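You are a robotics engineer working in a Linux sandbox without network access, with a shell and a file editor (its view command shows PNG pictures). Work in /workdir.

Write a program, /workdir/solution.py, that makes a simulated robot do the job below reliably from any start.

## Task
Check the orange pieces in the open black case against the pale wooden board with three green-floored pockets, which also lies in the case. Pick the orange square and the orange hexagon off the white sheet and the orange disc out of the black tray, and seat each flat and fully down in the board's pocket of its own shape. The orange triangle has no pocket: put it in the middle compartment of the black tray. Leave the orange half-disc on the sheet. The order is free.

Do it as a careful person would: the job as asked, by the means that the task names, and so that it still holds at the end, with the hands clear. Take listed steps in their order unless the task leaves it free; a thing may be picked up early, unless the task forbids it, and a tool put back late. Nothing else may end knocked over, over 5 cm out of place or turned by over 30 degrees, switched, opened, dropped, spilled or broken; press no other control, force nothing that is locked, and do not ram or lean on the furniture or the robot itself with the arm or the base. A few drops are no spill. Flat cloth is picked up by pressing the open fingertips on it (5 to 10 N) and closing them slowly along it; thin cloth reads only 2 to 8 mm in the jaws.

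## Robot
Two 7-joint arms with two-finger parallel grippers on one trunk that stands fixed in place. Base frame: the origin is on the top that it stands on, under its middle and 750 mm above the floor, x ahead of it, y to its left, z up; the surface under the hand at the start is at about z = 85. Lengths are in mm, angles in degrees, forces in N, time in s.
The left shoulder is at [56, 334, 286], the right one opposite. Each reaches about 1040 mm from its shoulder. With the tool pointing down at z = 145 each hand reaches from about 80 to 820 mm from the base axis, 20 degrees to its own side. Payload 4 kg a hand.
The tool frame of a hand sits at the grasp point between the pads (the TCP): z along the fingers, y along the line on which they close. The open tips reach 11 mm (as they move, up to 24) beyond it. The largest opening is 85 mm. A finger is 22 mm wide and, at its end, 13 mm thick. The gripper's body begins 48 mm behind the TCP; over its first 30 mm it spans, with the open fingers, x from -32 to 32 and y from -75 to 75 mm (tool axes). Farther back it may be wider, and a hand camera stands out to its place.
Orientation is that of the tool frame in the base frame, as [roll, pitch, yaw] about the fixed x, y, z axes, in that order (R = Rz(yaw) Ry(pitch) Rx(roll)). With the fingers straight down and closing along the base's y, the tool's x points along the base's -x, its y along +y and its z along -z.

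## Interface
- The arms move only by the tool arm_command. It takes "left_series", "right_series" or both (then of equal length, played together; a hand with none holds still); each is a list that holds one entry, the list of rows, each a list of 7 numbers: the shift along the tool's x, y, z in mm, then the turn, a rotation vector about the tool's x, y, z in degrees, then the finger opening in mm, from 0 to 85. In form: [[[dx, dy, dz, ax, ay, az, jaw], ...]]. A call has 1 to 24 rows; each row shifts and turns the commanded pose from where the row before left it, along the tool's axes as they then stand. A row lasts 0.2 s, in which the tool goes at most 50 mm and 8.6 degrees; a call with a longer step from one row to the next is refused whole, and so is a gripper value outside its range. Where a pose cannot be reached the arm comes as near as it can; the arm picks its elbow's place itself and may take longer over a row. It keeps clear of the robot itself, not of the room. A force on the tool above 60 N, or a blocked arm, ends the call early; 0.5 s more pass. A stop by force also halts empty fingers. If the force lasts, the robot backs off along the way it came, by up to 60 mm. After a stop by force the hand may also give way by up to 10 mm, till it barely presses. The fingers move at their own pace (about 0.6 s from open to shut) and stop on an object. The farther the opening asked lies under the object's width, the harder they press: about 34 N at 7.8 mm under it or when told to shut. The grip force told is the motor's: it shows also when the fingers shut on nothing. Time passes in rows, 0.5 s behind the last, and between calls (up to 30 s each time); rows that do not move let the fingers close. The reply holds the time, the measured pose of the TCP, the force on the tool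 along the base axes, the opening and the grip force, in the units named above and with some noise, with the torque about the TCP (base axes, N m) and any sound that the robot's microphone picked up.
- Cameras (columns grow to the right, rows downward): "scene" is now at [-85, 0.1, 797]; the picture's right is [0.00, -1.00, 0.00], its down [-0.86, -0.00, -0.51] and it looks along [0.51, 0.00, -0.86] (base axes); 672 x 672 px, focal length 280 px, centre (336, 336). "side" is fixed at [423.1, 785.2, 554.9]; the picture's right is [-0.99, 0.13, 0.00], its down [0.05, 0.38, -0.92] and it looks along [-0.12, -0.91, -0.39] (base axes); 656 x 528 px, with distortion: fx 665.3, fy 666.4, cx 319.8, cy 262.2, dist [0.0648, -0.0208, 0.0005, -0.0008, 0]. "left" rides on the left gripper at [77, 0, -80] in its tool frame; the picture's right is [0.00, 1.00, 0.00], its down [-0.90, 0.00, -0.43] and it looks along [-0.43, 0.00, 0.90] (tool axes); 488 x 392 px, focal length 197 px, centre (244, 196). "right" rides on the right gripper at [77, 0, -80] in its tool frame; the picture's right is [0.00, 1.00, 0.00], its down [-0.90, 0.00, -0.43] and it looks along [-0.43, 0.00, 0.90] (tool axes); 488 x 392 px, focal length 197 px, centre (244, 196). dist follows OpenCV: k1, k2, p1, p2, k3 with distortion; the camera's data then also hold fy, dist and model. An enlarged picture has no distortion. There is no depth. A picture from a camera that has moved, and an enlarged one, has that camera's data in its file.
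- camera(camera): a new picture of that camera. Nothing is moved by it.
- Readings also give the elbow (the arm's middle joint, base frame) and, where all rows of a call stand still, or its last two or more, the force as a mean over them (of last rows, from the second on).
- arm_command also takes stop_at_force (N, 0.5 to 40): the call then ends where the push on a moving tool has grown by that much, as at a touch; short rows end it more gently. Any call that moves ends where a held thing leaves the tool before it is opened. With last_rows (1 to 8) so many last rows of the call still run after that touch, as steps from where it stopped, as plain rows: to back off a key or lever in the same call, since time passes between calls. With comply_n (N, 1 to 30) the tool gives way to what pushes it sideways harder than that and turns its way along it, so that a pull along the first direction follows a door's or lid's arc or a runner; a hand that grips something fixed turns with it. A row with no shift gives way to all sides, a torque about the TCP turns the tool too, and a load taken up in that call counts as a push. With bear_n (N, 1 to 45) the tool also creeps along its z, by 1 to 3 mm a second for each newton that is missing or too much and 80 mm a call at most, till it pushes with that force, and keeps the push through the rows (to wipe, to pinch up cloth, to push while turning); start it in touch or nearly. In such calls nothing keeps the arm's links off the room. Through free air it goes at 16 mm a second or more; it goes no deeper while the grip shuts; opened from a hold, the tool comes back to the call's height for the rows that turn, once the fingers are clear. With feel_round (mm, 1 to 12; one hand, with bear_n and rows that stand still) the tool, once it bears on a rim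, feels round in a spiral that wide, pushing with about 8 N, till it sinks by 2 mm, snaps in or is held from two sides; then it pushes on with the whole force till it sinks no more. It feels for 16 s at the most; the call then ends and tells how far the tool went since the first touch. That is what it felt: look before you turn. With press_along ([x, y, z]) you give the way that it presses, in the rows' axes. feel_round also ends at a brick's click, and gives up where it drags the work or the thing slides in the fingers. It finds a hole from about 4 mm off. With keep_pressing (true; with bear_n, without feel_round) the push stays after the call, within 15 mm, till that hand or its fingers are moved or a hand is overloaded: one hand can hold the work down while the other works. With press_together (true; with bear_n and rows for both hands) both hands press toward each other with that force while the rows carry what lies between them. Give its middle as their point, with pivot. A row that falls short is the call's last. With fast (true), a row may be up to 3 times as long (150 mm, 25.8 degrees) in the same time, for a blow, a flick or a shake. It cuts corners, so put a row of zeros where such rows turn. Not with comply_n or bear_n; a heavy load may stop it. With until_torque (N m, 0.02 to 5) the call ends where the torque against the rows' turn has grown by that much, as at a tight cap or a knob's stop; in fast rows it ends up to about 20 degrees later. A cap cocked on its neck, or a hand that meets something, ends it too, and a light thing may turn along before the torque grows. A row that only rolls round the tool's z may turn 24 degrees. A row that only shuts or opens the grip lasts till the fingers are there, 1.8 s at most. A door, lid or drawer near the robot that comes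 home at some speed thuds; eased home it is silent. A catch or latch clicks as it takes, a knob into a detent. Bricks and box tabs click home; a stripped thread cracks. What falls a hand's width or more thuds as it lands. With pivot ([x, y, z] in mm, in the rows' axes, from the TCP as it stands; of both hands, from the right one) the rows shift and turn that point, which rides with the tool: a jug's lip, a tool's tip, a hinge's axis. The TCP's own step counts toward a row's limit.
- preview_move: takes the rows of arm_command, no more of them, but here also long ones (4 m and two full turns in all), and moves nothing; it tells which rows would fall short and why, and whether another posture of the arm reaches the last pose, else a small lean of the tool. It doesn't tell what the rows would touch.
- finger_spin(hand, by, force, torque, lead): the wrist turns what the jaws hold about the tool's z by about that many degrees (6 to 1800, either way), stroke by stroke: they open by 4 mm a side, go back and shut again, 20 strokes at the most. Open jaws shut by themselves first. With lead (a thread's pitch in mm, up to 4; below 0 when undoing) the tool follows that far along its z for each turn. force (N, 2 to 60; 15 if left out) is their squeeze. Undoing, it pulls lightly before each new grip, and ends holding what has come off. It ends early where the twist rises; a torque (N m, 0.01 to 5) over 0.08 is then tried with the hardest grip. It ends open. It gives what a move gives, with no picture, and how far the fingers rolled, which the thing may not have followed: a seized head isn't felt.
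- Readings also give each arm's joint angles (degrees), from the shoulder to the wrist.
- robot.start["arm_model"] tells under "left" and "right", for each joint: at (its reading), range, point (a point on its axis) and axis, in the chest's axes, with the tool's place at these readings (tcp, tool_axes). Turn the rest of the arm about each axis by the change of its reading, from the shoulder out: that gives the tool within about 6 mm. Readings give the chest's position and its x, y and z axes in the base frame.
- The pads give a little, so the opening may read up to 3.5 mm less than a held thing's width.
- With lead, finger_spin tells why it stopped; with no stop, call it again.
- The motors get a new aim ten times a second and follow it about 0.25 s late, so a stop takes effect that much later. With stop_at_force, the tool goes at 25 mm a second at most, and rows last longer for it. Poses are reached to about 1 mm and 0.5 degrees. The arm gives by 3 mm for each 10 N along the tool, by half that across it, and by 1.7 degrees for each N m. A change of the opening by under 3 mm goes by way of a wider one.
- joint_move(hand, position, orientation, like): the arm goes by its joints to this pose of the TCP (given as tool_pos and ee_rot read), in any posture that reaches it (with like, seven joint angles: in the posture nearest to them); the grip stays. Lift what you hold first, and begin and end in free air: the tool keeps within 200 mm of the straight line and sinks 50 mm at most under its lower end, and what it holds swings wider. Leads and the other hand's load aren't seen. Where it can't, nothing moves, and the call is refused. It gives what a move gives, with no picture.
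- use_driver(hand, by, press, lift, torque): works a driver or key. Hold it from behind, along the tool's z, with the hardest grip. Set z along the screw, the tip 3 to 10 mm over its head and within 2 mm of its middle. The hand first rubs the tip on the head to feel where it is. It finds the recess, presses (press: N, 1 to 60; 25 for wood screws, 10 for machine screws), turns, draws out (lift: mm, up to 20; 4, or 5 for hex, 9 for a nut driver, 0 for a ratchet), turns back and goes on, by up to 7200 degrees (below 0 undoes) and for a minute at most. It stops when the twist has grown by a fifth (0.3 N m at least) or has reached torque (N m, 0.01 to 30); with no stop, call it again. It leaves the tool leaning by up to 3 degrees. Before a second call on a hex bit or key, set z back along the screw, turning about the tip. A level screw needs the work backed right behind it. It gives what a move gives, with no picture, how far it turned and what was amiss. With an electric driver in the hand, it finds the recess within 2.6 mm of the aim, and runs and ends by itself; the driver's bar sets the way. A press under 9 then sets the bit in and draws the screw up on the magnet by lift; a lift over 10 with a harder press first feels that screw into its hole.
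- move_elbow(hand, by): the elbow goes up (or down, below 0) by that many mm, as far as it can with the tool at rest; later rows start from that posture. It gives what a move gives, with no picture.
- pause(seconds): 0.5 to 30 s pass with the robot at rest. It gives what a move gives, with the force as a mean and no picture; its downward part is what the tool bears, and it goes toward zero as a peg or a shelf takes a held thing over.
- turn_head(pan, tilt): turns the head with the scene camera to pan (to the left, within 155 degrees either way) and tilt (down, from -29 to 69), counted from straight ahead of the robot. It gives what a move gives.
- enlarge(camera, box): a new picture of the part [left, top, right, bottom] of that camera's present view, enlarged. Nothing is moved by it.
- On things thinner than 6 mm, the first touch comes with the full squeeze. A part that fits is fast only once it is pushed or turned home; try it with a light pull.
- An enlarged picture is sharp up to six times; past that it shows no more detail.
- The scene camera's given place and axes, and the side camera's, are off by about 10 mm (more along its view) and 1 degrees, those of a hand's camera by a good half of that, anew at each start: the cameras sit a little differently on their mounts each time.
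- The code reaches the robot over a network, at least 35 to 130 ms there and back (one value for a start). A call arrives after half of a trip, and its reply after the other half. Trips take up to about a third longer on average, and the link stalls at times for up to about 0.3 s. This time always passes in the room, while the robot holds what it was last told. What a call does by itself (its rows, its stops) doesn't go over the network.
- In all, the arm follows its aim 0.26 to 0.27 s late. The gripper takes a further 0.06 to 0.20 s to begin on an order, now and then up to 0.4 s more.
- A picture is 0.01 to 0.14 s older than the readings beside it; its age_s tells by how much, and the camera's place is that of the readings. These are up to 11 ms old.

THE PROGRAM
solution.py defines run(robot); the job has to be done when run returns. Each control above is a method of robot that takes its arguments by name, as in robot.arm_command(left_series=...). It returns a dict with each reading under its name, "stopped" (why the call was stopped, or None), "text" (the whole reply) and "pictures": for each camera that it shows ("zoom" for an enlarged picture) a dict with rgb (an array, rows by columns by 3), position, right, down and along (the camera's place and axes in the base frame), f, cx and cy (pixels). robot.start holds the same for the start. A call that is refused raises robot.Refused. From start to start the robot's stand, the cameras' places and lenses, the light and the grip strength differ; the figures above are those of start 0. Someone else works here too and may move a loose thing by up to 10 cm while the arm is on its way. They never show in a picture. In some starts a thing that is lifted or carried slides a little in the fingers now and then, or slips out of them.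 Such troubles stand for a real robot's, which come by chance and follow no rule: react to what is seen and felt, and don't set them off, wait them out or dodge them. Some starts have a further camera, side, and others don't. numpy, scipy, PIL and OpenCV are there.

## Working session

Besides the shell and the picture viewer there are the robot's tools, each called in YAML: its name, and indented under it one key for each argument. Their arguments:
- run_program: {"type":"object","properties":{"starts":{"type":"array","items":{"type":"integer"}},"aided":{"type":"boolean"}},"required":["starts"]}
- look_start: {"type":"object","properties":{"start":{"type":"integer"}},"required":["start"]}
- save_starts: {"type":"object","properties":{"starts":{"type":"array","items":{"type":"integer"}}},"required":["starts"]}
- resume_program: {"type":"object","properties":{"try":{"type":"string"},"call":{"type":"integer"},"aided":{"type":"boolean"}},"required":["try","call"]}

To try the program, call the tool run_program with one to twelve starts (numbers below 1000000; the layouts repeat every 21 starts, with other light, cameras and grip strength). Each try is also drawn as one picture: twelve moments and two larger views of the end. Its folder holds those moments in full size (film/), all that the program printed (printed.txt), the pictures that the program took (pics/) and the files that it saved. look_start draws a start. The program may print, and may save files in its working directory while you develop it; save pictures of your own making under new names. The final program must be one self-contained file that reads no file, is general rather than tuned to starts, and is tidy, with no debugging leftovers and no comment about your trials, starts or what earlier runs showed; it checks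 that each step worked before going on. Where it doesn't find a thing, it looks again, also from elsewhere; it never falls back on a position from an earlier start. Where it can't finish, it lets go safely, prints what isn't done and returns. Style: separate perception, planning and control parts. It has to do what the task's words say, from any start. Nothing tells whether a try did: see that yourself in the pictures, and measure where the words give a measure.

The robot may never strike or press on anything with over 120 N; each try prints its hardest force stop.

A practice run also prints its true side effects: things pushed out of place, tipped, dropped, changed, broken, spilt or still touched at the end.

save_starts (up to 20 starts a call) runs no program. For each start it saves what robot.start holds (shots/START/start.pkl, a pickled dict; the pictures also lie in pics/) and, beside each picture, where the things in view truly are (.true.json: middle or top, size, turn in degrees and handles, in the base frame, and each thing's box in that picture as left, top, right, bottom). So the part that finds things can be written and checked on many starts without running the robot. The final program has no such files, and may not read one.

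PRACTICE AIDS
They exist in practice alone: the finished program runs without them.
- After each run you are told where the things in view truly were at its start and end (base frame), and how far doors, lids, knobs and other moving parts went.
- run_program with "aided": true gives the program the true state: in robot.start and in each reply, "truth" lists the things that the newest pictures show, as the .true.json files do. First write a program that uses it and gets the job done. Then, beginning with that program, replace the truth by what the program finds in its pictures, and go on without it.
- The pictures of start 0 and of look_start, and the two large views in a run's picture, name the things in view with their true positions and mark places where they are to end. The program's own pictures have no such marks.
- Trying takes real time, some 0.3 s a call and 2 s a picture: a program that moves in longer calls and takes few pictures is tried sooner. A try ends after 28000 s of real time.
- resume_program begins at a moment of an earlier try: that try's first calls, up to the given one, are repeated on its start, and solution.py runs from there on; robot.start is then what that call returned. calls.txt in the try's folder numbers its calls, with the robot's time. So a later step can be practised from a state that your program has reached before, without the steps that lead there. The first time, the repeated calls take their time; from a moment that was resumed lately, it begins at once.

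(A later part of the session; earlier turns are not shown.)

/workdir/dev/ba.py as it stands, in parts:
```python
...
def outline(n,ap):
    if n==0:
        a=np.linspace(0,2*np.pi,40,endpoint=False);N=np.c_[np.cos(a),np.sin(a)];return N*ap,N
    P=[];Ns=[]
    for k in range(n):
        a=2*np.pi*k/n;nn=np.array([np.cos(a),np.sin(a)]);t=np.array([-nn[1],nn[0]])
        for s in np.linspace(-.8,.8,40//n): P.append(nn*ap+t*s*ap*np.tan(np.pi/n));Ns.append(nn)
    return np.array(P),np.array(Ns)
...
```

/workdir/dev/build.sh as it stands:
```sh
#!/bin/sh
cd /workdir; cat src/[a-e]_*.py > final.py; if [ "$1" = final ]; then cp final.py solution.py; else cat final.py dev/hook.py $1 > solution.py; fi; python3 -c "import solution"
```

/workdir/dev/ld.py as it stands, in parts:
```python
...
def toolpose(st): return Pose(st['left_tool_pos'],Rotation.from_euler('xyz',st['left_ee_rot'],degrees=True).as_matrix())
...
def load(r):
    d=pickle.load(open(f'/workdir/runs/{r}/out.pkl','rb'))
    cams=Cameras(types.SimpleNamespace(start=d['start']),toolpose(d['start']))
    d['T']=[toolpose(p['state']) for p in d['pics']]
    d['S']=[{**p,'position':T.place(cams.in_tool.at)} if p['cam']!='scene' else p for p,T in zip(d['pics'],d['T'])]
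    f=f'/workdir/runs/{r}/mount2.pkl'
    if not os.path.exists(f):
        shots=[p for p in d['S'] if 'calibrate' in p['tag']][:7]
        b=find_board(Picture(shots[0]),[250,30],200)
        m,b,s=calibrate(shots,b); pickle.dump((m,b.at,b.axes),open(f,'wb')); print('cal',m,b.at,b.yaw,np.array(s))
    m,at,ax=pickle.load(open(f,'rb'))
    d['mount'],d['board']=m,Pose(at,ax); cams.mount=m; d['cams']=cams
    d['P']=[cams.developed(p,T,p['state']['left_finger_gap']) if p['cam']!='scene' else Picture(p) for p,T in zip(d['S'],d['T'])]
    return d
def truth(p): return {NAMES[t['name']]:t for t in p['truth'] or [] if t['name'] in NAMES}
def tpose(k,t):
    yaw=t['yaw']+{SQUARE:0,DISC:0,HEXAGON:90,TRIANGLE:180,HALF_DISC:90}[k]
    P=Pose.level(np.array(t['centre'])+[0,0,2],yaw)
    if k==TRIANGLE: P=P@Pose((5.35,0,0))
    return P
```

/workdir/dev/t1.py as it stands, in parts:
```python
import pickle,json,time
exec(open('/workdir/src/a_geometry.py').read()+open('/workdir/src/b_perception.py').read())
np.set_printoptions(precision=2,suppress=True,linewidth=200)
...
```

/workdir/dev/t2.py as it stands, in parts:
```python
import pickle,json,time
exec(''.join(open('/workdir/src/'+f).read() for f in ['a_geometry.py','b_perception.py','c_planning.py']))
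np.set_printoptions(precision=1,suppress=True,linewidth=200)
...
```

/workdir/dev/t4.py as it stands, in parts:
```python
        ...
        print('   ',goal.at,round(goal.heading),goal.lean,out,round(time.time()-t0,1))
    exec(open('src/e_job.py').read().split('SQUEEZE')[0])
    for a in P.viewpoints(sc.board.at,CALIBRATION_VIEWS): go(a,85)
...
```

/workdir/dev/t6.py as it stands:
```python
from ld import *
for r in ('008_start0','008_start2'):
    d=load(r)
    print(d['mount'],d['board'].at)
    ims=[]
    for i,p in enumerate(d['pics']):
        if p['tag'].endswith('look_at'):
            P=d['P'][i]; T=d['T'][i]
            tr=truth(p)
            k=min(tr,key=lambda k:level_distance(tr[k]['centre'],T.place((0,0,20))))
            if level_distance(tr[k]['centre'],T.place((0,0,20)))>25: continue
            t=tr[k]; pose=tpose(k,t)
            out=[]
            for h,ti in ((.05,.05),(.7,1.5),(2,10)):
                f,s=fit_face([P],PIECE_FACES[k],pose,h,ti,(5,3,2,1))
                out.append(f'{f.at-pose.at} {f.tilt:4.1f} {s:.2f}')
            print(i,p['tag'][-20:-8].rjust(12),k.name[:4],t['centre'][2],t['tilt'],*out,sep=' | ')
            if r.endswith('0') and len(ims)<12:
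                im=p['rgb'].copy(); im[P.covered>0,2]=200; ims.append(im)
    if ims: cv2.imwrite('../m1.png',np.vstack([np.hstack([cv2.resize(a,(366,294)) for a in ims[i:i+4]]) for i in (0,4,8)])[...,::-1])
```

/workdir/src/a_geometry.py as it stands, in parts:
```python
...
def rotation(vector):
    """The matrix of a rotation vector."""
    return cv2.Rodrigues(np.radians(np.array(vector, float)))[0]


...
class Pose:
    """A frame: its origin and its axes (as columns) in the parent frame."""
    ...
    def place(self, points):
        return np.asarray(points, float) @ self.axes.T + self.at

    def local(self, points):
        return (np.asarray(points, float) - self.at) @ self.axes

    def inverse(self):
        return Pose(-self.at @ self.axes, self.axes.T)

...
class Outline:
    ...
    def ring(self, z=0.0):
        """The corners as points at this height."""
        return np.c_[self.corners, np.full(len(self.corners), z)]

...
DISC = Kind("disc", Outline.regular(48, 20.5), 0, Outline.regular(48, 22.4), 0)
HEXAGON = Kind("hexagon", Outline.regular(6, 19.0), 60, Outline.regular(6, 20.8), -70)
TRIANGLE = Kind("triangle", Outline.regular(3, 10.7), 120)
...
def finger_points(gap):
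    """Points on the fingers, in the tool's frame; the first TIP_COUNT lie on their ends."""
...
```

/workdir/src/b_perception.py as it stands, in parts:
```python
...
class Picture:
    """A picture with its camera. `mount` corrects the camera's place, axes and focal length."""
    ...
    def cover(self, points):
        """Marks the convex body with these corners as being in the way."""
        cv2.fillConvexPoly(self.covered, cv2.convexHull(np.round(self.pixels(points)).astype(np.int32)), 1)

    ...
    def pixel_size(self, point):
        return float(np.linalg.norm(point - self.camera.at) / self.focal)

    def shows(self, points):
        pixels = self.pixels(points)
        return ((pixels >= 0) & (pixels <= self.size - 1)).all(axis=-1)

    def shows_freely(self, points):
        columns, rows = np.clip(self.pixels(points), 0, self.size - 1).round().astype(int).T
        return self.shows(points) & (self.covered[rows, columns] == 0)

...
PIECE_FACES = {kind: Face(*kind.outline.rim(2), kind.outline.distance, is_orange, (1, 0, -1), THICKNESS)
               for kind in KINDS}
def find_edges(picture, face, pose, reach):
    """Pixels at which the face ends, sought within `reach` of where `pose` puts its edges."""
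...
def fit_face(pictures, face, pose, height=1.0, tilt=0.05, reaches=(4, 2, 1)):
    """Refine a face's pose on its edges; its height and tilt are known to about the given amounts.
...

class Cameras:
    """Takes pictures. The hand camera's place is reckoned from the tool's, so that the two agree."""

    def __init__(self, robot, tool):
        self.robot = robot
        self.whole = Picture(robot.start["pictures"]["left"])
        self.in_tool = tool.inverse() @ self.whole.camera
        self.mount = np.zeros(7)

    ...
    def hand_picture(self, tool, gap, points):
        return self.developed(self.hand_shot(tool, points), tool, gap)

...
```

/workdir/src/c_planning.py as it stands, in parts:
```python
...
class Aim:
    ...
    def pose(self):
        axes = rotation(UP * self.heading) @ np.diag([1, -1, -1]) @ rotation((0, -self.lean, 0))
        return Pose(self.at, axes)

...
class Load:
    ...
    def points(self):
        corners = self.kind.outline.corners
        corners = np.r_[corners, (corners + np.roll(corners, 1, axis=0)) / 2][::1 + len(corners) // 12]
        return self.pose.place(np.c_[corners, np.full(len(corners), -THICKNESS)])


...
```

```bash
cd /workdir; cat > dev/ed.py <<'E'
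A,B,C,D,J=['/workdir/src/'+x for x in ('a_geometry.py','b_perception.py','c_planning.py','d_control.py','e_job.py')]
def sub(path, a, b, n=1):
    s=open(path).read(); assert s.count(a)>=1, (path,a); s=s.replace(a,b,n); open(path,'w').write(s)
def between(path, a, b, new):
    s=open(path).read(); i=s.index(a); j=s.index(b,i+1) if b else len(s); open(path,'w').write(s[:i]+new+s[j:])
E
python3 - <<'E'
import sys; sys.path.insert(0,'dev')
from ed import *
between(B,'class Cameras:',None,'''def reading_offset(shots, tools):
    """By how much the hand camera's given places lie off the frame of the tool's readings."""
    terms = np.vstack([np.c_[tool.axes, np.eye(3)] for tool in tools] + [[0, 0, 0, 0, 0, 0.5]])
    spans = [shot["position"] - tool.at for shot, tool in zip(shots, tools)]
    return np.linalg.lstsq(terms, np.concatenate([*spans, [0]]), rcond=None)[0][3:]


class Cameras:
    """Takes pictures, and corrects those of the hand camera."""

    def __init__(self, robot, tool):
        self.robot = robot
        self.whole = Picture(robot.start["pictures"]["left"])
        self.in_tool = tool.inverse() @ self.whole.camera
        self.mount, self.offset = np.zeros(7), np.zeros(3)

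    def scene(self):
        return Picture(self.robot.camera(camera="scene")["pictures"]["scene"])

    def hand_shot(self, tool, points):
        """What the hand camera sees of these points, as large as they fit."""
        self.whole.camera = tool @ self.in_tool @ Pose(self.mount[:3], rotation(self.mount[3:6]))
        pixels, size = np.clip(self.whole.pixels(points), 0, self.whole.size), self.whole.size
        extent = size * np.clip(np.max(np.ptp(pixels, axis=0) / size), 1 / 6, 1)
        corner = np.clip((pixels.min(axis=0) + pixels.max(axis=0) - extent) / 2, 0, size - extent)
        box = [int(round(edge)) for edge in (*corner, *(corner + extent))]
        return self.robot.enlarge(camera="left", box=box)["pictures"]["zoom"]

    def corrected(self, shot, tool, gap):
        """A hand camera's shot as a picture in which the fingers are marked."""
        picture = Picture({**shot, "position": shot["position"] - self.offset}, self.mount)
        fingers = finger_points(gap - 2)
        for side in (-1, 1):
            picture.cover(tool.place(fingers[fingers[:, 1] * side > 0]))
        return picture
''')
s=open('dev/ld.py').read()
s=s.replace('''    d['S']=[{**p,'position':T.place(cams.in_tool.at)} if p['cam']!='scene' else p for p,T in zip(d['pics'],d['T'])]\n''','''    d['S']=d['pics']; ci=[i for i,p in enumerate(d['S']) if 'calibrate' in p['tag'] and p['cam']!='scene'][:7]
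    cams.offset=reading_offset([d['S'][i] for i in ci],[d['T'][i] for i in ci])\n''').replace('mount2','mount3').replace('developed','corrected').replace("Pose(at,ax);","Pose(at-cams.offset,ax);")
open('dev/ld.py','w').write(s)
E
dev/build.sh; cd dev; sed -i "s/print(d\['mount'\],d\['board'\].at)/print(d['mount'],d['board'].at,d['cams'].offset)/" t6.py; python3 t6.py; python3 - <<'E'
from ld import *
import glob
for f in sorted(glob.glob('/workdir/shots/*/start.pkl'))[:20]:
    s=pickle.load(open(f,'rb')); it=toolpose(s).inverse()@Picture(s['pictures']['left']).camera
    print(f[15:-10],it.at,s['pictures']['left']['f'],s['pictures']['left']['rgb'].shape,end='; ')
E
```

```text
cal [-0.61  1.94  5.22 -0.29  0.39 -0.37  0.06] [279.73  19.28  94.64] 0.04146653848074235 [1.   1.   1.   0.95 1.   0.98 1.  ]
[-0.61  1.94  5.22 -0.29  0.39 -0.37  0.06] [278.84  20.13  94.32] [ 0.88 -0.85  0.32]
13 | _pieces/pick | squa | 91.0 | 0 | [-0.2  -0.12 -0.01]  0.0 1.00 | [-0.1   0.04 -0.32]  0.7 1.00 | [-0.06  0.09 -0.4 ]  1.1 1.00
14 | look_at_load | squa | 101.0 | 3 | [0.01 0.48 0.01]  0.0 1.00 | [-0.07  0.34  0.18]  1.0 1.00 | [-0.08  0.28 -0.13]  2.5 1.00
15 | look_at_load | squa | 104.0 | 1 | [-0.12  0.56  0.  ]  0.0 1.02 | [-0.18  0.57  0.21]  0.1 1.00 | [-0.19  0.57  0.49]  0.8 1.00
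17 | look_at_load | squa | 95.0 | 1 | [-0.3  -0.05 -0.  ]  0.0 1.00 | [-0.15 -0.04 -0.15]  0.9 1.00 | [-0.05 -0.03  0.32]  3.1 1.00
18 | t_pieces/put | squa | 94.0 | 0 | [0.03 0.32 0.  ]  0.0 1.00 | [0.05 0.31 0.2 ]  0.6 1.00 | [0.11 0.31 0.48]  2.0 1.00
19 | _pieces/pick | hexa | 91.0 | 0 | [ 0.7  -0.31 -0.  ]  0.0 1.00 | [-0.01  0.15 -1.03]  1.6 1.00 | [-0.28  0.36 -1.47]  4.1 1.00
20 | look_at_load | hexa | 103.0 | 0 | [ 0.24 -0.24 -0.  ]  0.0 1.00 | [ 0.19 -0.21 -0.15]  0.3 1.00 | [ 0.14 -0.18 -0.28]  0.2 1.00
30 | _pieces/pick | disc | 92.0 | 0 | [-0.15 -0.66 -0.  ]  0.0 0.92 | [-0.1  -0.54 -0.15]  0.6 0.92 | [-0.05 -0.2  -0.69]  1.0 0.94
38 | _pieces/pick | disc | 92.0 | 0 | [-0.05 -0.55 -0.  ]  0.0 0.88 | [-0.04 -0.48 -0.01]  0.6 0.88 | [-0.05  0.   -0.8 ]  1.0 0.88
39 | look_at_load | disc | 127.0 | 1 | [ 0.45 -0.01 -0.  ]  0.0 0.76 | [ 0.43  0.27 -0.28]  0.5 0.74 | [ 0.56  0.65 -0.66]  0.2 0.80
47 | _pieces/pick | squa | 94.0 | 0 | [-0.45  0.01  0.01]  0.0 1.00 | [-0.67  0.01  0.33]  0.1 1.00 | [-0.76  0.01  0.47]  0.1 1.00
52 | _pieces/pick | disc | 96.0 | 6 | [-0.17 -0.2  -0.  ]  0.0 0.56 | [-0.02 -0.22 -0.  ]  3.7 1.00 | [ 0.45  0.11 -1.02]  5.6 1.00
53 | look_at_load | disc | 110.0 | 6 | [1.6 1.1 0. ]  0.0 0.54 | [0.16 0.81 0.31]  2.9 0.63 | [ 0.42  1.08 -0.82]  6.9 0.80
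54 | look_at_load | disc | 107.0 | 2 | [-0.41  0.07 -0.  ]  0.0 0.83 | [-0.24  0.23 -0.38]  1.2 0.80 | [ 0.15  0.52 -1.18]  1.9 0.83
56 | look_at_load | disc | 97.0 | 2 | [-0.07 -0.54 -0.01]  0.0 0.97 | [-0.01 -0.24 -0.52]  1.2 1.00 | [ 0.32  0.15 -1.23]  2.1 0.97
57 | t_pieces/put | disc | 94.0 | 0 | [ 0.24 -0.26  0.  ]  0.0 1.00 | [ 0.27 -0.26 -0.04]  0.2 1.00 | [ 0.45 -0.14 -0.47]  0.2 1.00
63 | _pieces/pick | tria | 91.0 | 0 | [ 0.   -0.41 -0.01]  0.0 1.00 | [-0.15 -0.11 -0.68]  1.2 1.00 | [-0.48  0.36 -1.78]  1.5 1.00
64 | look_at_load | tria | 102.0 | 0 | [-0.68 -0.01 -0.  ]  0.0 0.97 | [-0.7   0.03 -0.08]  0.2 0.97 | [-0.67  0.44 -0.31]  4.2 1.00
72 | _pieces/pick | hexa | 94.0 | 11 | [-2.59  1.51  0.  ]  0.0 0.56 | [-1.09  0.18  0.54]  3.5 0.77 | [-0.3   0.28  0.34] 10.3 1.00
73 | look_at_load | hexa | 107.0 | 12 | [-1.93 -0.1  -0.  ]  0.0 0.44 | [-1.41 -0.51  0.15]  1.6 0.58 | [-1.14 -0.01 -0.85]  5.1 0.71
86 | _pieces/pick | hexa | 91.0 | 10 | [2.33 0.34 0.  ]  0.0 0.46 | [1.74 0.29 0.3 ]  1.1 0.58 | [-0.01  0.51  1.45] 12.3 0.69
87 | look_at_load | hexa | 102.0 | 10 | [1.48 0.44 0.  ]  0.0 0.35 | [1.24 0.37 0.01]  0.7 0.35 | [ 0.16  0.67 -0.68]  7.8 0.74
88 | look_at_load | hexa | 107.0 | 2 | [-0.2   0.15 -0.  ]  0.0 0.97 | [-0.19  0.05  0.04]  0.7 0.97 | [-0.19 -0.09  0.09]  1.5 0.97
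90 | look_at_load | hexa | 99.0 | 3 | [ 0.58  0.07 -0.  ]  0.0 0.91 | [ 0.76  0.19 -0.29]  1.8 1.00 | [ 0.71  0.15 -0.  ]  3.0 1.00
91 | t_pieces/put | hexa | 94.0 | 0 | [-0.12 -0.42 -0.  ]  0.0 1.00 | [ 0.   -0.37 -0.31]  0.3 1.00 | [ 0.1  -0.32 -0.6 ]  0.4 1.00
100 | _pieces/pick | tria | 88.0 | 0 | [-0.55 -0.4   0.  ]  0.0 0.77 | [-0.38 -0.34 -0.  ]  0.0 0.67 | [-0.39 -0.35 -0.  ]  0.0 0.67
101 | look_at_load | tria | 99.0 | 0 | [-0.09 -0.12  0.  ]  0.0 0.53 | [-0.09 -0.12  0.  ]  0.0 0.53 | [-0.07 -0.12 -0.  ]  0.1 0.53
102 | look_at_load | tria | 97.0 | 1 | [ 0.25  0.84 -0.  ]  0.0 0.68 | [-0.    0.99 -0.22]  0.7 0.68 | [-0.2   1.03 -0.16]  3.2 0.61
103 | look_at_load | tria | 92.0 | 1 | [ 0.57 -0.01 -0.  ]  0.0 0.97 | [ 0.59  0.18 -0.19]  0.6 0.97 | [ 0.71  0.38 -0.24]  3.1 0.91
104 | t_pieces/put | tria | 92.0 | 0 | [ 0.28 -0.28 -0.  ]  0.0 1.00 | [ 0.24 -0.01 -0.45]  0.9 1.00 | [ 0.25  0.48 -1.27]  1.2 1.00
cal [ 4.18 -3.99  1.39 -0.21  0.25 -0.19 -0.1 ] [227.69  20.    94.81] 0.017015062270863947 [1.   1.   1.   1.   1.   0.94 1.  ]
[ 4.18 -3.99  1.39 -0.21  0.25 -0.19 -0.1 ] [228.39  20.1   94.59] [-0.69 -0.1   0.22]
13 | _pieces/pick | squa | 91.0 | 0 | [-0.17  0.36 -0.  ]  0.0 1.00 | [-0.03  0.6  -0.09]  2.1 1.00 | [0.   0.67 0.19]  3.6 1.00
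14 | look_at_load | squa | 102.0 | 0 | [-0.43  0.88 -0.  ]  0.0 0.98 | [-0.42  0.9   0.07]  0.4 0.98 | [-0.48  0.93  0.36]  1.2 1.00
15 | look_at_load | squa | 106.0 | 0 | [ 0.24  0.36 -0.01]  0.0 1.00 | [ 0.63  0.31 -0.33]  2.2 0.94 | [0.47 0.45 0.84]  4.7 0.89
17 | look_at_load | squa | 95.0 | 3 | [ 0.79 -0.23  0.  ]  0.0 0.94 | [ 0.69 -0.31  0.27]  0.6 0.90 | [ 0.43 -0.17  1.44]  2.5 0.85
18 | t_pieces/put | squa | 94.0 | 0 | [-0.28 -0.07  0.01]  0.0 1.00 | [-0.52 -0.06  0.57]  0.3 1.00 | [-0.66 -0.05  0.94]  0.1 1.00
19 | _pieces/pick | hexa | 91.0 | 0 | [-0.21 -0.2  -0.  ]  0.0 1.00 | [-0.24 -0.15 -0.19]  0.4 1.00 | [-0.31 -0.07 -0.56]  1.1 1.00
20 | look_at_load | hexa | 102.0 | 1 | [-0.41  0.09  0.01]  0.0 1.00 | [-0.27 -0.01  0.36]  0.8 1.00 | [-0.14 -0.09  0.8 ]  0.8 1.00
21 | look_at_load | hexa | 117.0 | 8 | [-0.54 -0.3  -0.01]  0.0 0.81 | [-0.41 -0.01 -0.73]  1.6 1.03 | [-0.41  0.17 -0.8 ]  4.4 1.00
31 | _pieces/pick | disc | 92.0 | 0 | [-0.44 -0.31 -0.  ]  0.0 0.88 | [-0.45 -0.18 -0.15]  0.5 0.90 | [-0.31  0.12 -0.54]  0.8 0.90
41 | _pieces/pick | disc | 92.0 | 0 | [-0.3 -0.4 -0. ]  0.0 0.85 | [-0.4   0.53 -0.79]  1.6 0.85 | [-0.21  1.29 -0.62]  4.7 0.79
42 | look_at_load | disc | 127.0 | 0 | [-0.16  0.57 -0.  ]  0.0 0.86 | [-0.18  0.57 -0.03]  0.3 0.83 | [-0.21  0.6  -0.07]  0.4 0.86
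47 | _pieces/pick | tria | 91.0 | 0 | [-0.59 -0.63 -0.  ]  0.0 0.98 | [-0.5  -0.52 -0.23]  0.2 0.73 | [-0.7  -0.71  0.01]  0.8 0.67
55 | _pieces/pick | tria | 91.0 | 0 | [-0.04 -0.59 -0.01]  0.0 1.00 | [-0.5  -0.64 -0.45]  0.9 1.00 | [-1.09 -0.58 -1.06]  0.6 1.00
63 | _pieces/pick | hexa | 91.0 | 0 | [-0.68 -0.46 -0.  ]  0.0 1.00 | [-0.68 -0.32 -0.29]  0.3 1.00 | [-0.67 -0.17 -0.62]  0.4 1.00
64 | look_at_load | hexa | 101.0 | 0 | [ 0.14 -0.29 -0.  ]  0.0 0.94 | [ 0.12 -0.21 -0.19]  0.1 0.97 | [ 0.16  0.06 -0.81]  0.7 0.97
65 | look_at_load | hexa | 108.0 | 2 | [ 0.4  -0.01 -0.  ]  0.0 0.97 | [ 0.44  0.15 -0.25]  0.7 0.97 | [ 0.43  0.2  -0.34]  0.8 0.97
67 | look_at_load | hexa | 96.0 | 1 | [-0.46 -0.02  0.01]  0.0 1.00 | [-0.51 -0.26  0.34]  1.1 1.00 | [-0.52 -0.26  0.27]  1.6 1.00
68 | t_pieces/put | hexa | 94.0 | 0 | [-0.51 -0.02 -0.  ]  0.0 1.00 | [-0.52  0.03 -0.08]  0.5 1.00 | [-0.53  0.02 -0.02]  0.8 1.00
73 | _pieces/pick | tria | 91.0 | 0 | [-0.48 -0.39 -0.  ]  0.0 1.00 | [-0.3  -0.4  -0.32]  0.5 1.00 | [-0.01 -0.39 -0.84]  0.9 1.00
81 | _pieces/pick | tria | 91.0 | 0 | [-0.52 -0.55 -0.  ]  0.0 1.00 | [-0.42 -0.39 -0.43]  0.5 1.00 | [-0.26 -0.11 -1.09]  1.7 1.00
89 | _pieces/pick | tria | 91.0 | 0 | [-0.42 -0.55 -0.  ]  0.0 1.00 | [-0.52 -0.3  -0.53]  1.1 1.00 | [-0.76  0.09 -1.42]  1.4 1.00
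90 | look_at_load | tria | 102.0 | 0 | [-0.21  0.59 -0.  ]  0.0 0.97 | [-0.22  0.82 -0.36]  0.5 0.97 | [-0.48  1.31 -1.38]  0.5 0.97
0 [ 76.6  -0.8 -80.3] 197.3 (392, 488, 3); 1 [ 76.6  -1.  -79.9] 197.3 (392, 488, 3); 10 [ 75.7  -0.6 -80.2] 197.3 (392, 488, 3); 11 [ 77.8   0.2 -80.4] 197.3 (392, 488, 3); 12 [ 77.    1.1 -80.2] 197.3 (392, 488, 3); 13 [ 77.5  -0.7 -80.2] 197.3 (392, 488, 3); 14 [ 77.96   0.6  -80.14] 197.3 (392, 488, 3); 15 [ 76.   -0.6 -80. ] 197.3 (392, 488, 3); 16 [ 78.1   0.  -80.1] 197.3 (392, 488, 3); 17 [ 75.8   0.3 -80.1] 197.3 (392, 488, 3); 18 [ 77.16   1.06 -80.14] 197.3 (392, 488, 3); 19 [ 77.56  -0.9  -80.04] 197.3 (392, 488, 3); 2 [ 77.8   0.  -79.9] 197.3 (392, 488, 3); 3 [ 77.5   0.1 -80.1] 197.3 (392, 488, 3); 4 [ 76.3   1.1 -79.9] 197.3 (392, 488, 3); 5 [ 78.    0.4 -79.8] 197.3 (392, 488, 3); 6 [ 76.2   0.2 -80. ] 197.3 (392, 488, 3); 7 [ 75.76   0.1  -80.03] 197.3 (392, 488, 3); 8 [ 77.6  -0.2 -79.8] 197.3 (392, 488, 3); 9 [ 77.7  -0.7 -80.3] 197.3 (392, 488, 3); 
```

```bash
cd /workdir/dev; cat > t9.py <<'E'
from ld import *
d=load('008_start0')
ims=[]
def show(i,kind,pose,h,t):
    P=d['P'][i]; face=PIECE_FACES[kind]
    fit,s=fit_face([P],face,pose,h,t,(5,3,2,1))
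    print(i,fit.at,round(fit.yaw,1),round(fit.tilt,1),s)
    e=find_edges(P,face,fit,1)
    c=P.pixels(fit.at); r=int(30/P.pixel_size(fit.at)); k=480/(2*r)
    M=np.float32([[k,0,240-k*c[0]],[0,k,240-k*c[1]]])
    im=cv2.warpAffine(d['pics'][i]['rgb'],M,(480,480),flags=cv2.INTER_CUBIC)
    f=lambda p:(p*k+M[:,2])
    for z,col in ((0,(0,255,0)),(-5,(0,120,255))):
        cv2.polylines(im,[np.int32(f(P.pixels(fit.place(kind.outline.ring(z))))*16)],True,col,1,cv2.LINE_AA,4)
    for p in f(e): cv2.circle(im,tuple(np.int32(p*16)),32,(255,0,255),-1,cv2.LINE_AA,4)
    ims.append(im)
for i,k in ((100,TRIANGLE),(101,TRIANGLE),(102,TRIANGLE),(39,DISC),(53,DISC),(54,DISC),(73,HEXAGON),(86,HEXAGON),(87,HEXAGON)): show(i,k,tpose(k,truth(d['pics'][i])[k]),2,10)
cv2.imwrite('../m1.png',np.vstack([np.hstack(ims[i:i+3]) for i in (0,3,6)])[...,::-1])
E
python3 t9.py
```

```text
100 [462.45 169.93  90.  ] 80.7 0.0 0.6666666666666666
101 [462.77 169.16 101.  ] 81.3 0.1 0.5294117647058824
102 [620.04   2.62  98.84] 119.9 3.2 0.6060606060606061
39 [619.56  69.65 128.34] -91.4 0.2 0.8
53 [282.42  19.08 111.18] -31.0 6.9 0.8
54 [278.15  17.52 107.82] -33.1 1.9 0.8285714285714286
73 [329.86 -54.01 108.15] -10.4 5.1 0.7142857142857143
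86 [444.99 170.51  94.45] -26.2 12.3 0.6875
87 [445.16 170.67 103.32] -26.3 7.8 0.7419354838709677
```

View /workdir/m1.png

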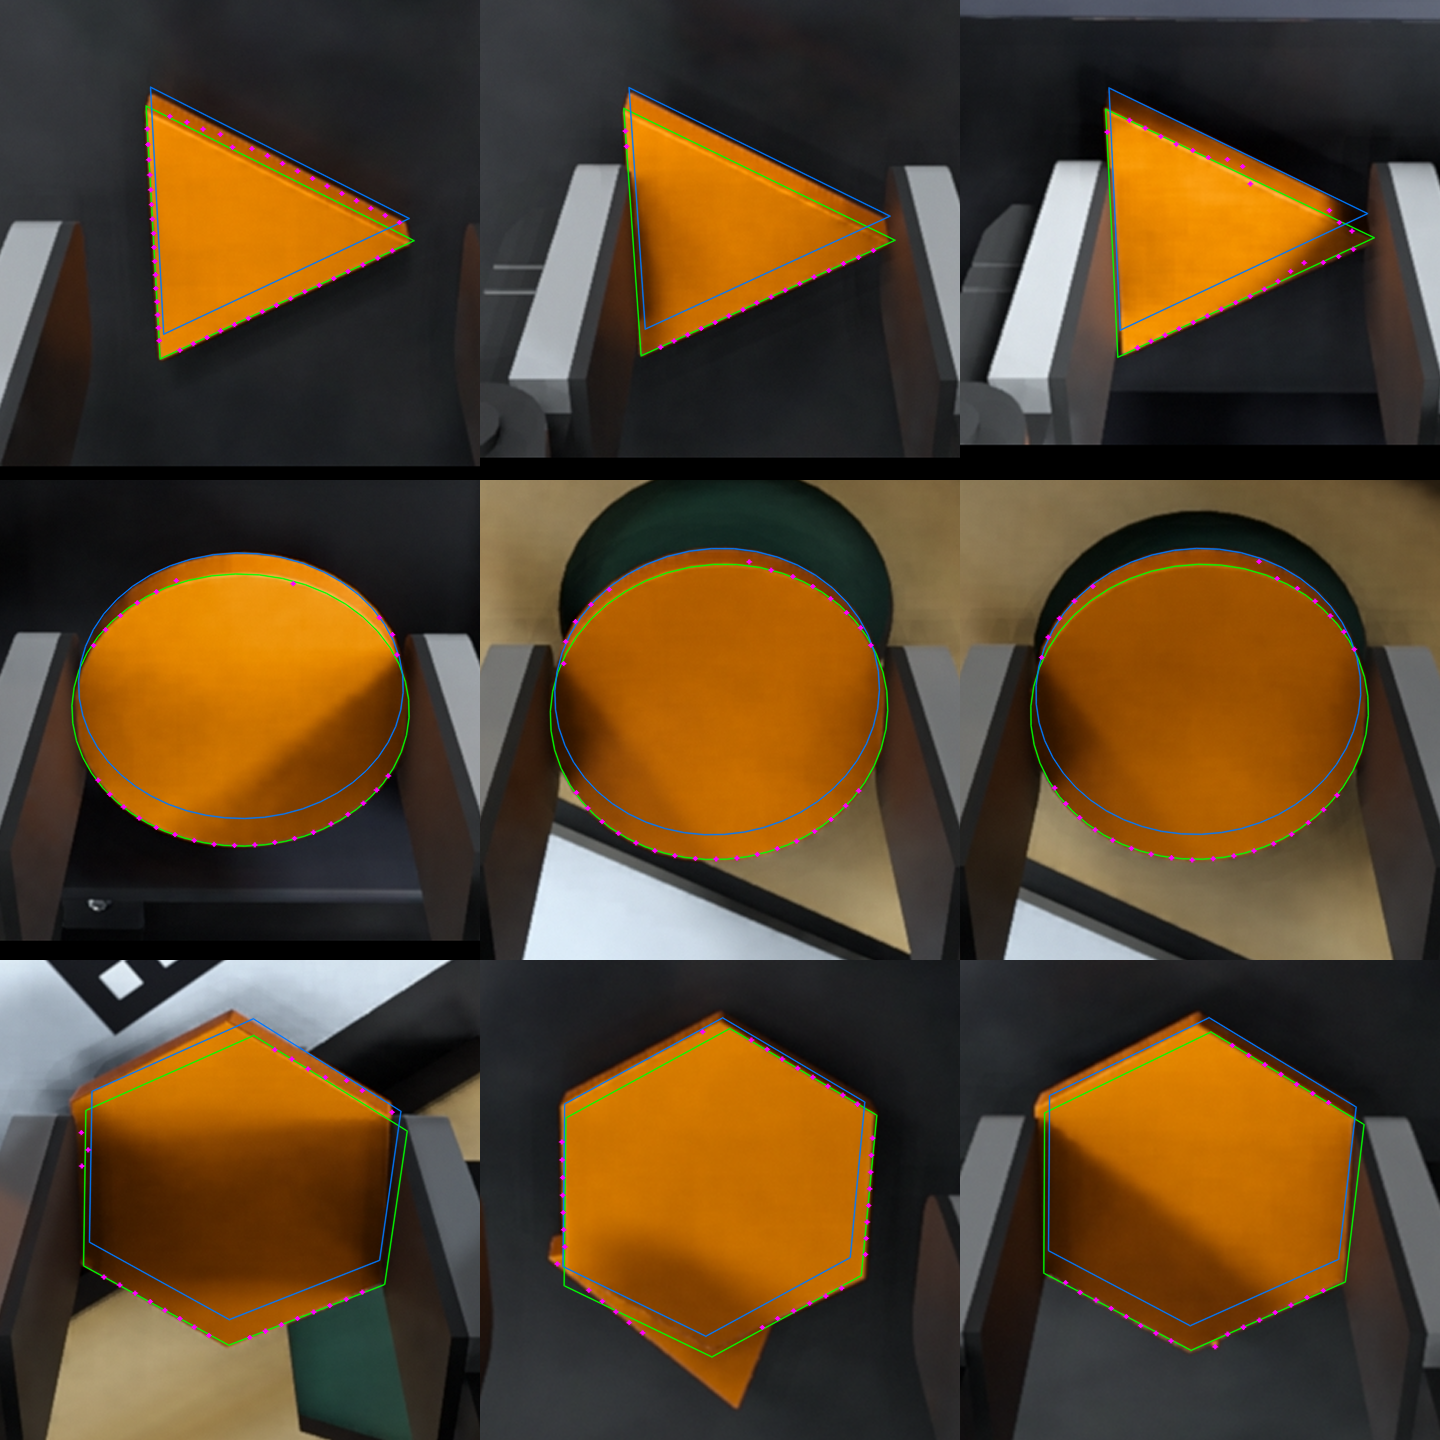

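```bash
cd /workdir; python3 - <<'E'
import sys; sys.path.insert(0,'dev')
from ed import *
between(B,'def find_edges','def edge_errors','''def find_edges(picture, face, pose, reach):
    """Pixels at which the face ends, sought within `reach` of where `pose` puts its edges."""
    sight = pose.local(picture.camera.at) - face.points
    side_widths = np.clip(face.depth * (sight * face.normals).sum(axis=1) / sight[:, 2], 0, 8)
    step = min(reach / 15, picture.pixel_size(pose.at) / 2)
    width = int(max(2.5 * picture.pixel_size(pose.at), 0.5) / step)  # a fall takes a few pixels
    steps = np.arange(-reach - 1, reach + 0.5 + side_widths.max(), step)
    tracks = pose.place(face.points[:, None] + face.normals[:, None] * steps[:, None])
    colours = picture.colours(tracks)
    profile = cv2.blur(colours @ np.float32(face.channel), (3, 1))
    earlier = profile[:, np.maximum(np.arange(len(steps)) - width, 0)]
    fallen = (profile < 0.78 * earlier) & (steps < reach + 0.5 + side_widths[:, None])
    first = fallen.argmax(axis=1)
    usable = (picture.shows(tracks).all(axis=1) & picture.shows_freely(pose.place(face.points))
              & (first > 2) & face.colour(colours[:, :4].mean(axis=1, keepdims=True))[:, 0])
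    near = np.abs(np.arange(1, len(steps)) - first[:, None]) <= width
    fall = (np.maximum(-np.diff(profile, axis=1), 0) ** 2 * near)[usable]
    middles = (tracks[usable, 1:] + tracks[usable, :-1]) / 2
    return picture.pixels((middles * fall[..., None]).sum(axis=1) / fall.sum(axis=1, keepdims=True))


''')
E
dev/build.sh; cd dev; rm ../runs/*/mount3.pkl; python3 t6.py | cut -c1-150; python3 t9.py
```

```text
cal [-0.6   1.93  5.23 -0.29  0.38 -0.37  0.05] [279.73  19.28  94.64] 0.040082380903792666 [1.   1.   1.   0.95 1.   0.98 1.  ]
[-0.6   1.93  5.23 -0.29  0.38 -0.37  0.05] [278.84  20.14  94.32] [ 0.88 -0.85  0.32]
13 | _pieces/pick | squa | 91.0 | 0 | [-0.21 -0.15 -0.  ]  0.0 1.00 | [-0.15 -0.04 -0.24]  0.5 1.00 | [-0.12 -0.   -0.29]  0.7 1.00
14 | look_at_load | squa | 101.0 | 3 | [-0.01  0.46  0.01]  0.0 1.00 | [-0.12  0.28  0.29]  1.1 1.00 | [-0.13  0.21  0.01]  2.7 1.00
15 | look_at_load | squa | 104.0 | 1 | [-0.13  0.57  0.  ]  0.0 1.02 | [-0.2   0.57  0.25]  0.2 1.00 | [-0.23  0.57  0.54]  0.7 1.00
17 | look_at_load | squa | 95.0 | 1 | [-0.29 -0.03 -0.  ]  0.0 1.00 | [-0.19 -0.04 -0.09]  0.9 1.00 | [-0.08 -0.03  0.37]  3.0 1.00
18 | t_pieces/put | squa | 94.0 | 0 | [0.02 0.32 0.  ]  0.0 1.00 | [-0.    0.32  0.27]  0.5 1.00 | [0.05 0.31 0.57]  1.7 1.00
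19 | _pieces/pick | hexa | 91.0 | 0 | [ 0.7 -0.3 -0. ]  0.0 1.00 | [-0.03  0.16 -1.06]  1.6 1.00 | [-0.3   0.37 -1.5 ]  4.1 1.00
20 | look_at_load | hexa | 103.0 | 0 | [ 0.24 -0.24 -0.  ]  0.0 1.00 | [ 0.18 -0.21 -0.15]  0.4 1.00 | [ 0.17 -0.18 -0.18]  0.5 1.00
30 | _pieces/pick | disc | 92.0 | 0 | [ 0.07 -0.64 -0.01]  0.0 0.90 | [-0.12 -0.53 -0.18]  0.5 0.92 | [-0.06 -0.32 -0.5 ]  0.7 0.92
38 | _pieces/pick | disc | 92.0 | 0 | [ 0.   -0.57 -0.  ]  0.0 0.88 | [-0.06 -0.32 -0.34]  0.7 0.88 | [-0.1   0.07 -0.94]  1.1 0.90
39 | look_at_load | disc | 127.0 | 1 | [ 0.41  0.12 -0.01]  0.0 1.00 | [ 0.38  0.36 -0.24]  0.8 1.00 | [ 0.39  0.65 -0.71]  0.7 1.00
47 | _pieces/pick | squa | 94.0 | 0 | [-0.45  0.01  0.01]  0.0 1.00 | [-0.68  0.01  0.35]  0.1 1.00 | [-0.78  0.01  0.51]  0.0 1.00
52 | _pieces/pick | disc | 96.0 | 6 | [ 1.11  0.51 -0.01]  0.0 0.94 | [ 0.07 -0.14 -0.13]  3.6 1.00 | [ 0.57  0.22 -1.22]  5.6 1.00
53 | look_at_load | disc | 110.0 | 6 | [1.19 0.95 0.  ]  0.0 0.50 | [-0.15  0.59  0.53]  3.6 0.97 | [ 0.26  0.89 -0.46]  6.3 1.00
54 | look_at_load | disc | 107.0 | 2 | [-0.36  0.1  -0.  ]  0.0 1.00 | [-0.18  0.24 -0.28]  1.3 1.00 | [-0.08  0.43 -0.66]  2.0 0.97
56 | look_at_load | disc | 97.0 | 2 | [-0.26 -0.42 -0.  ]  0.0 1.03 | [-0.04 -0.22 -0.4 ]  1.4 0.97 | [ 0.08 -0.07 -0.72]  1.9 1.03
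57 | t_pieces/put | disc | 94.0 | 0 | [ 0.24 -0.25 -0.  ]  0.0 1.00 | [ 0.29 -0.24 -0.08]  0.2 1.00 | [ 0.4  -0.17 -0.34]  0.2 1.00
63 | _pieces/pick | tria | 91.0 | 0 | [ 0.02 -0.41 -0.01]  0.0 1.00 | [-0.14 -0.11 -0.68]  1.2 1.00 | [-0.47  0.36 -1.81]  1.4 1.00
64 | look_at_load | tria | 102.0 | 0 | [-0.67 -0.01 -0.  ]  0.0 0.97 | [-0.68  0.04 -0.08]  0.2 0.97 | [-0.64  0.43 -0.3 ]  4.0 1.00
72 | _pieces/pick | hexa | 94.0 | 11 | [-2.17  1.23  0.  ]  0.0 0.60 | [-1.04  0.16  0.55]  3.5 0.77 | [-0.26  0.26  0.4 ] 10.3 1.00
73 | look_at_load | hexa | 107.0 | 12 | [-1.05  0.06  0.01]  0.0 0.44 | [-0.28 -0.44  0.61]  2.8 0.88 | [-0.46  0.05 -0.57]  6.5 1.00
86 | _pieces/pick | hexa | 91.0 | 10 | [1.07 0.06 0.  ]  0.0 0.52 | [0.9  0.02 0.52]  2.4 0.69 | [-0.07  0.24  0.98] 10.7 0.79
87 | look_at_load | hexa | 102.0 | 10 | [ 0.73 -0.73  0.01]  0.0 0.53 | [ 0.27 -0.85  0.43]  1.9 0.66 | [ 0.58 -1.47 -0.69] 10.2 1.00
88 | look_at_load | hexa | 107.0 | 2 | [-0.15  0.    0.  ]  0.0 1.00 | [-0.12 -0.13  0.05]  1.1 1.00 | [-0.03 -0.23 -0.09]  2.5 1.00
90 | look_at_load | hexa | 99.0 | 3 | [ 0.43  0.14 -0.  ]  0.0 0.91 | [ 0.69  0.11 -0.19]  1.8 1.00 | [ 0.68 -0.    0.03]  3.1 1.00
91 | t_pieces/put | hexa | 94.0 | 0 | [-0.11 -0.42 -0.  ]  0.0 1.00 | [-0.02 -0.37 -0.23]  0.3 1.00 | [ 0.06 -0.33 -0.5 ]  0.4 1.00
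100 | _pieces/pick | tria | 88.0 | 0 | [ 0.11 -0.13 -0.01]  0.0 1.00 | [ 0.43  0.28 -0.71]  0.7 1.00 | [ 0.85  0.74 -1.68]  0.5 1.00
101 | look_at_load | tria | 99.0 | 0 | [ 0.54 -0.13 -0.  ]  0.0 1.00 | [ 0.62  0.07 -0.24]  0.6 1.00 | [ 0.59  0.14 -0.17]  2.3 1.00
102 | look_at_load | tria | 97.0 | 1 | [ 0.07  0.87 -0.  ]  0.0 1.00 | [-0.03  1.08 -0.24]  0.6 1.00 | [-0.15  1.16 -0.15]  2.6 1.00
103 | look_at_load | tria | 92.0 | 1 | [ 0.52  0.04 -0.  ]  0.0 0.97 | [ 0.64  0.23 -0.17]  0.9 0.97 | [ 0.75  0.33 -0.13]  2.8 0.97
104 | t_pieces/put | tria | 92.0 | 0 | [ 0.28 -0.28 -0.  ]  0.0 1.00 | [ 0.24 -0.05 -0.39]  0.7 1.00 | [ 0.25  0.38 -1.09]  1.0 1.00
cal [ 4.18 -4.02  1.38 -0.22  0.25 -0.19 -0.1 ] [227.69  20.    94.8 ] 0.017240678555644318 [1.   1.   1.   1.   1.   0.94 1.  ]
[ 4.18 -4.02  1.38 -0.22  0.25 -0.19 -0.1 ] [228.39  20.1   94.58] [-0.69 -0.1   0.22]
13 | _pieces/pick | squa | 91.0 | 0 | [-0.4  -0.01  0.01]  0.0 0.99 | [-0.55 -0.2   0.4 ]  1.0 1.00 | [-0.58 -0.26  0.55]  1.2 1.00
14 | look_at_load | squa | 102.0 | 0 | [-0.46  0.79  0.  ]  0.0 0.98 | [-0.67  0.53  0.41]  0.7 1.00 | [-0.7   0.47  0.54]  0.9 0.98
15 | look_at_load | squa | 106.0 | 0 | [ 0.03  0.29 -0.  ]  0.0 0.93 | [-0.53  0.43  0.38]  1.0 1.00 | [-0.6   0.44  0.51]  1.1 1.00
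17 | look_at_load | squa | 95.0 | 3 | [ 0.72 -0.29  0.  ]  0.0 0.96 | [ 0.57 -0.29  0.36]  0.4 0.90 | [ 0.23 -0.16  1.46]  1.7 1.00
18 | t_pieces/put | squa | 94.0 | 0 | [-0.29 -0.07  0.01]  0.0 1.00 | [-0.55 -0.05  0.62]  0.3 1.00 | [-0.68 -0.05  0.97]  0.1 1.00
19 | _pieces/pick | hexa | 91.0 | 0 | [-0.2 -0.2 -0. ]  0.0 1.00 | [-0.24 -0.15 -0.21]  0.4 1.00 | [-0.31 -0.07 -0.59]  1.2 1.00
20 | look_at_load | hexa | 102.0 | 1 | [-0.41  0.09  0.  ]  0.0 1.00 | [-0.28 -0.    0.33]  0.7 1.00 | [-0.16 -0.08  0.71]  0.9 1.00
21 | look_at_load | hexa | 117.0 | 8 | [-0.5  -0.35 -0.01]  0.0 0.81 | [-0.44 -0.07 -0.72]  1.4 0.94 | [-0.17  0.37 -0.63]  6.2 0.97
31 | _pieces/pick | disc | 92.0 | 0 | [-0.45 -0.34  0.  ]  0.0 0.88 | [-0.4  -0.14 -0.28]  0.5 0.90 | [-0.34  0.01 -0.46]  0.6 0.88
41 | _pieces/pick | disc | 92.0 | 0 | [-0.32 -0.39 -0.  ]  0.0 0.83 | [-0.32  0.41 -0.55]  1.6 0.81 | [-0.19  1.79 -1.17]  5.3 0.92
42 | look_at_load | disc | 127.0 | 0 | [-0.14  0.66 -0.  ]  0.0 1.06 | [-0.14  0.78 -0.14]  0.2 1.03 | [-0.11  0.73 -0.08]  0.1 1.03
47 | _pieces/pick | tria | 91.0 | 0 | [-0.18 -0.39 -0.01]  0.0 1.00 | [ 0.07  0.01 -0.87]  0.9 1.00 | [ 0.44  0.58 -2.18]  2.0 1.00
55 | _pieces/pick | tria | 91.0 | 0 | [-0.03 -0.6  -0.01]  0.0 1.00 | [-0.43 -0.65 -0.4 ]  0.8 1.00 | [-0.95 -0.59 -0.94]  0.5 1.00
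63 | _pieces/pick | hexa | 91.0 | 0 | [-0.66 -0.43 -0.  ]  0.0 1.00 | [-0.64 -0.25 -0.35]  0.1 1.00 | [-0.62 -0.08 -0.72]  0.1 1.00
64 | look_at_load | hexa | 101.0 | 0 | [ 0.13 -0.29 -0.  ]  0.0 1.00 | [ 0.16 -0.22 -0.12]  0.2 1.00 | [ 0.16 -0.16 -0.25]  0.2 1.00
65 | look_at_load | hexa | 108.0 | 2 | [ 0.41 -0.03 -0.  ]  0.0 0.97 | [ 0.42  0.07 -0.15]  0.7 0.97 | [0.43 0.01 0.11]  1.3 0.97
67 | look_at_load | hexa | 96.0 | 1 | [-0.46 -0.04  0.01]  0.0 1.00 | [-0.5  -0.29  0.36]  1.2 1.00 | [-0.51 -0.3   0.33]  1.6 1.00
68 | t_pieces/put | hexa | 94.0 | 0 | [-0.51 -0.02 -0.  ]  0.0 1.00 | [-0.52  0.01 -0.05]  0.5 1.00 | [-0.53 -0.01  0.04]  0.8 1.00
73 | _pieces/pick | tria | 91.0 | 0 | [-0.44 -0.36 -0.  ]  0.0 1.00 | [-0.17 -0.36 -0.46]  0.5 1.00 | [ 0.4  -0.28 -1.61]  1.2 1.00
81 | _pieces/pick | tria | 91.0 | 0 | [-0.47 -0.53 -0.  ]  0.0 0.85 | [-0.32 -0.31 -0.56]  0.7 0.94 | [ 0.09  0.23 -2.04]  2.8 1.00
89 | _pieces/pick | tria | 91.0 | 0 | [-0.41 -0.55 -0.  ]  0.0 1.00 | [-0.5  -0.33 -0.48]  1.0 1.00 | [-0.7   0.01 -1.22]  1.3 1.00
90 | look_at_load | tria | 102.0 | 0 | [-0.19  0.59 -0.  ]  0.0 0.94 | [-0.19  0.81 -0.34]  0.5 0.97 | [-0.42  1.24 -1.25]  0.6 0.95
100 [463.69 171.02  88.32] 80.5 0.5 1.0
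101 [463.43 169.43 100.83] 79.9 2.3 1.0
102 [620.1    2.75  98.85] 119.7 2.6 1.0
39 [619.39  69.65 128.29] -91.5 0.7 1.0
53 [282.26  18.89 111.54] -30.4 6.3 1.0
54 [277.92  17.43 108.34] -31.5 2.0 0.9722222222222222
73 [330.54 -53.95 108.43] -8.1 6.5 1.0
86 [444.93 170.24  93.98] -25.6 10.7 0.7916666666666666
87 [445.58 168.53 103.31] -21.3 10.2 1.0
```

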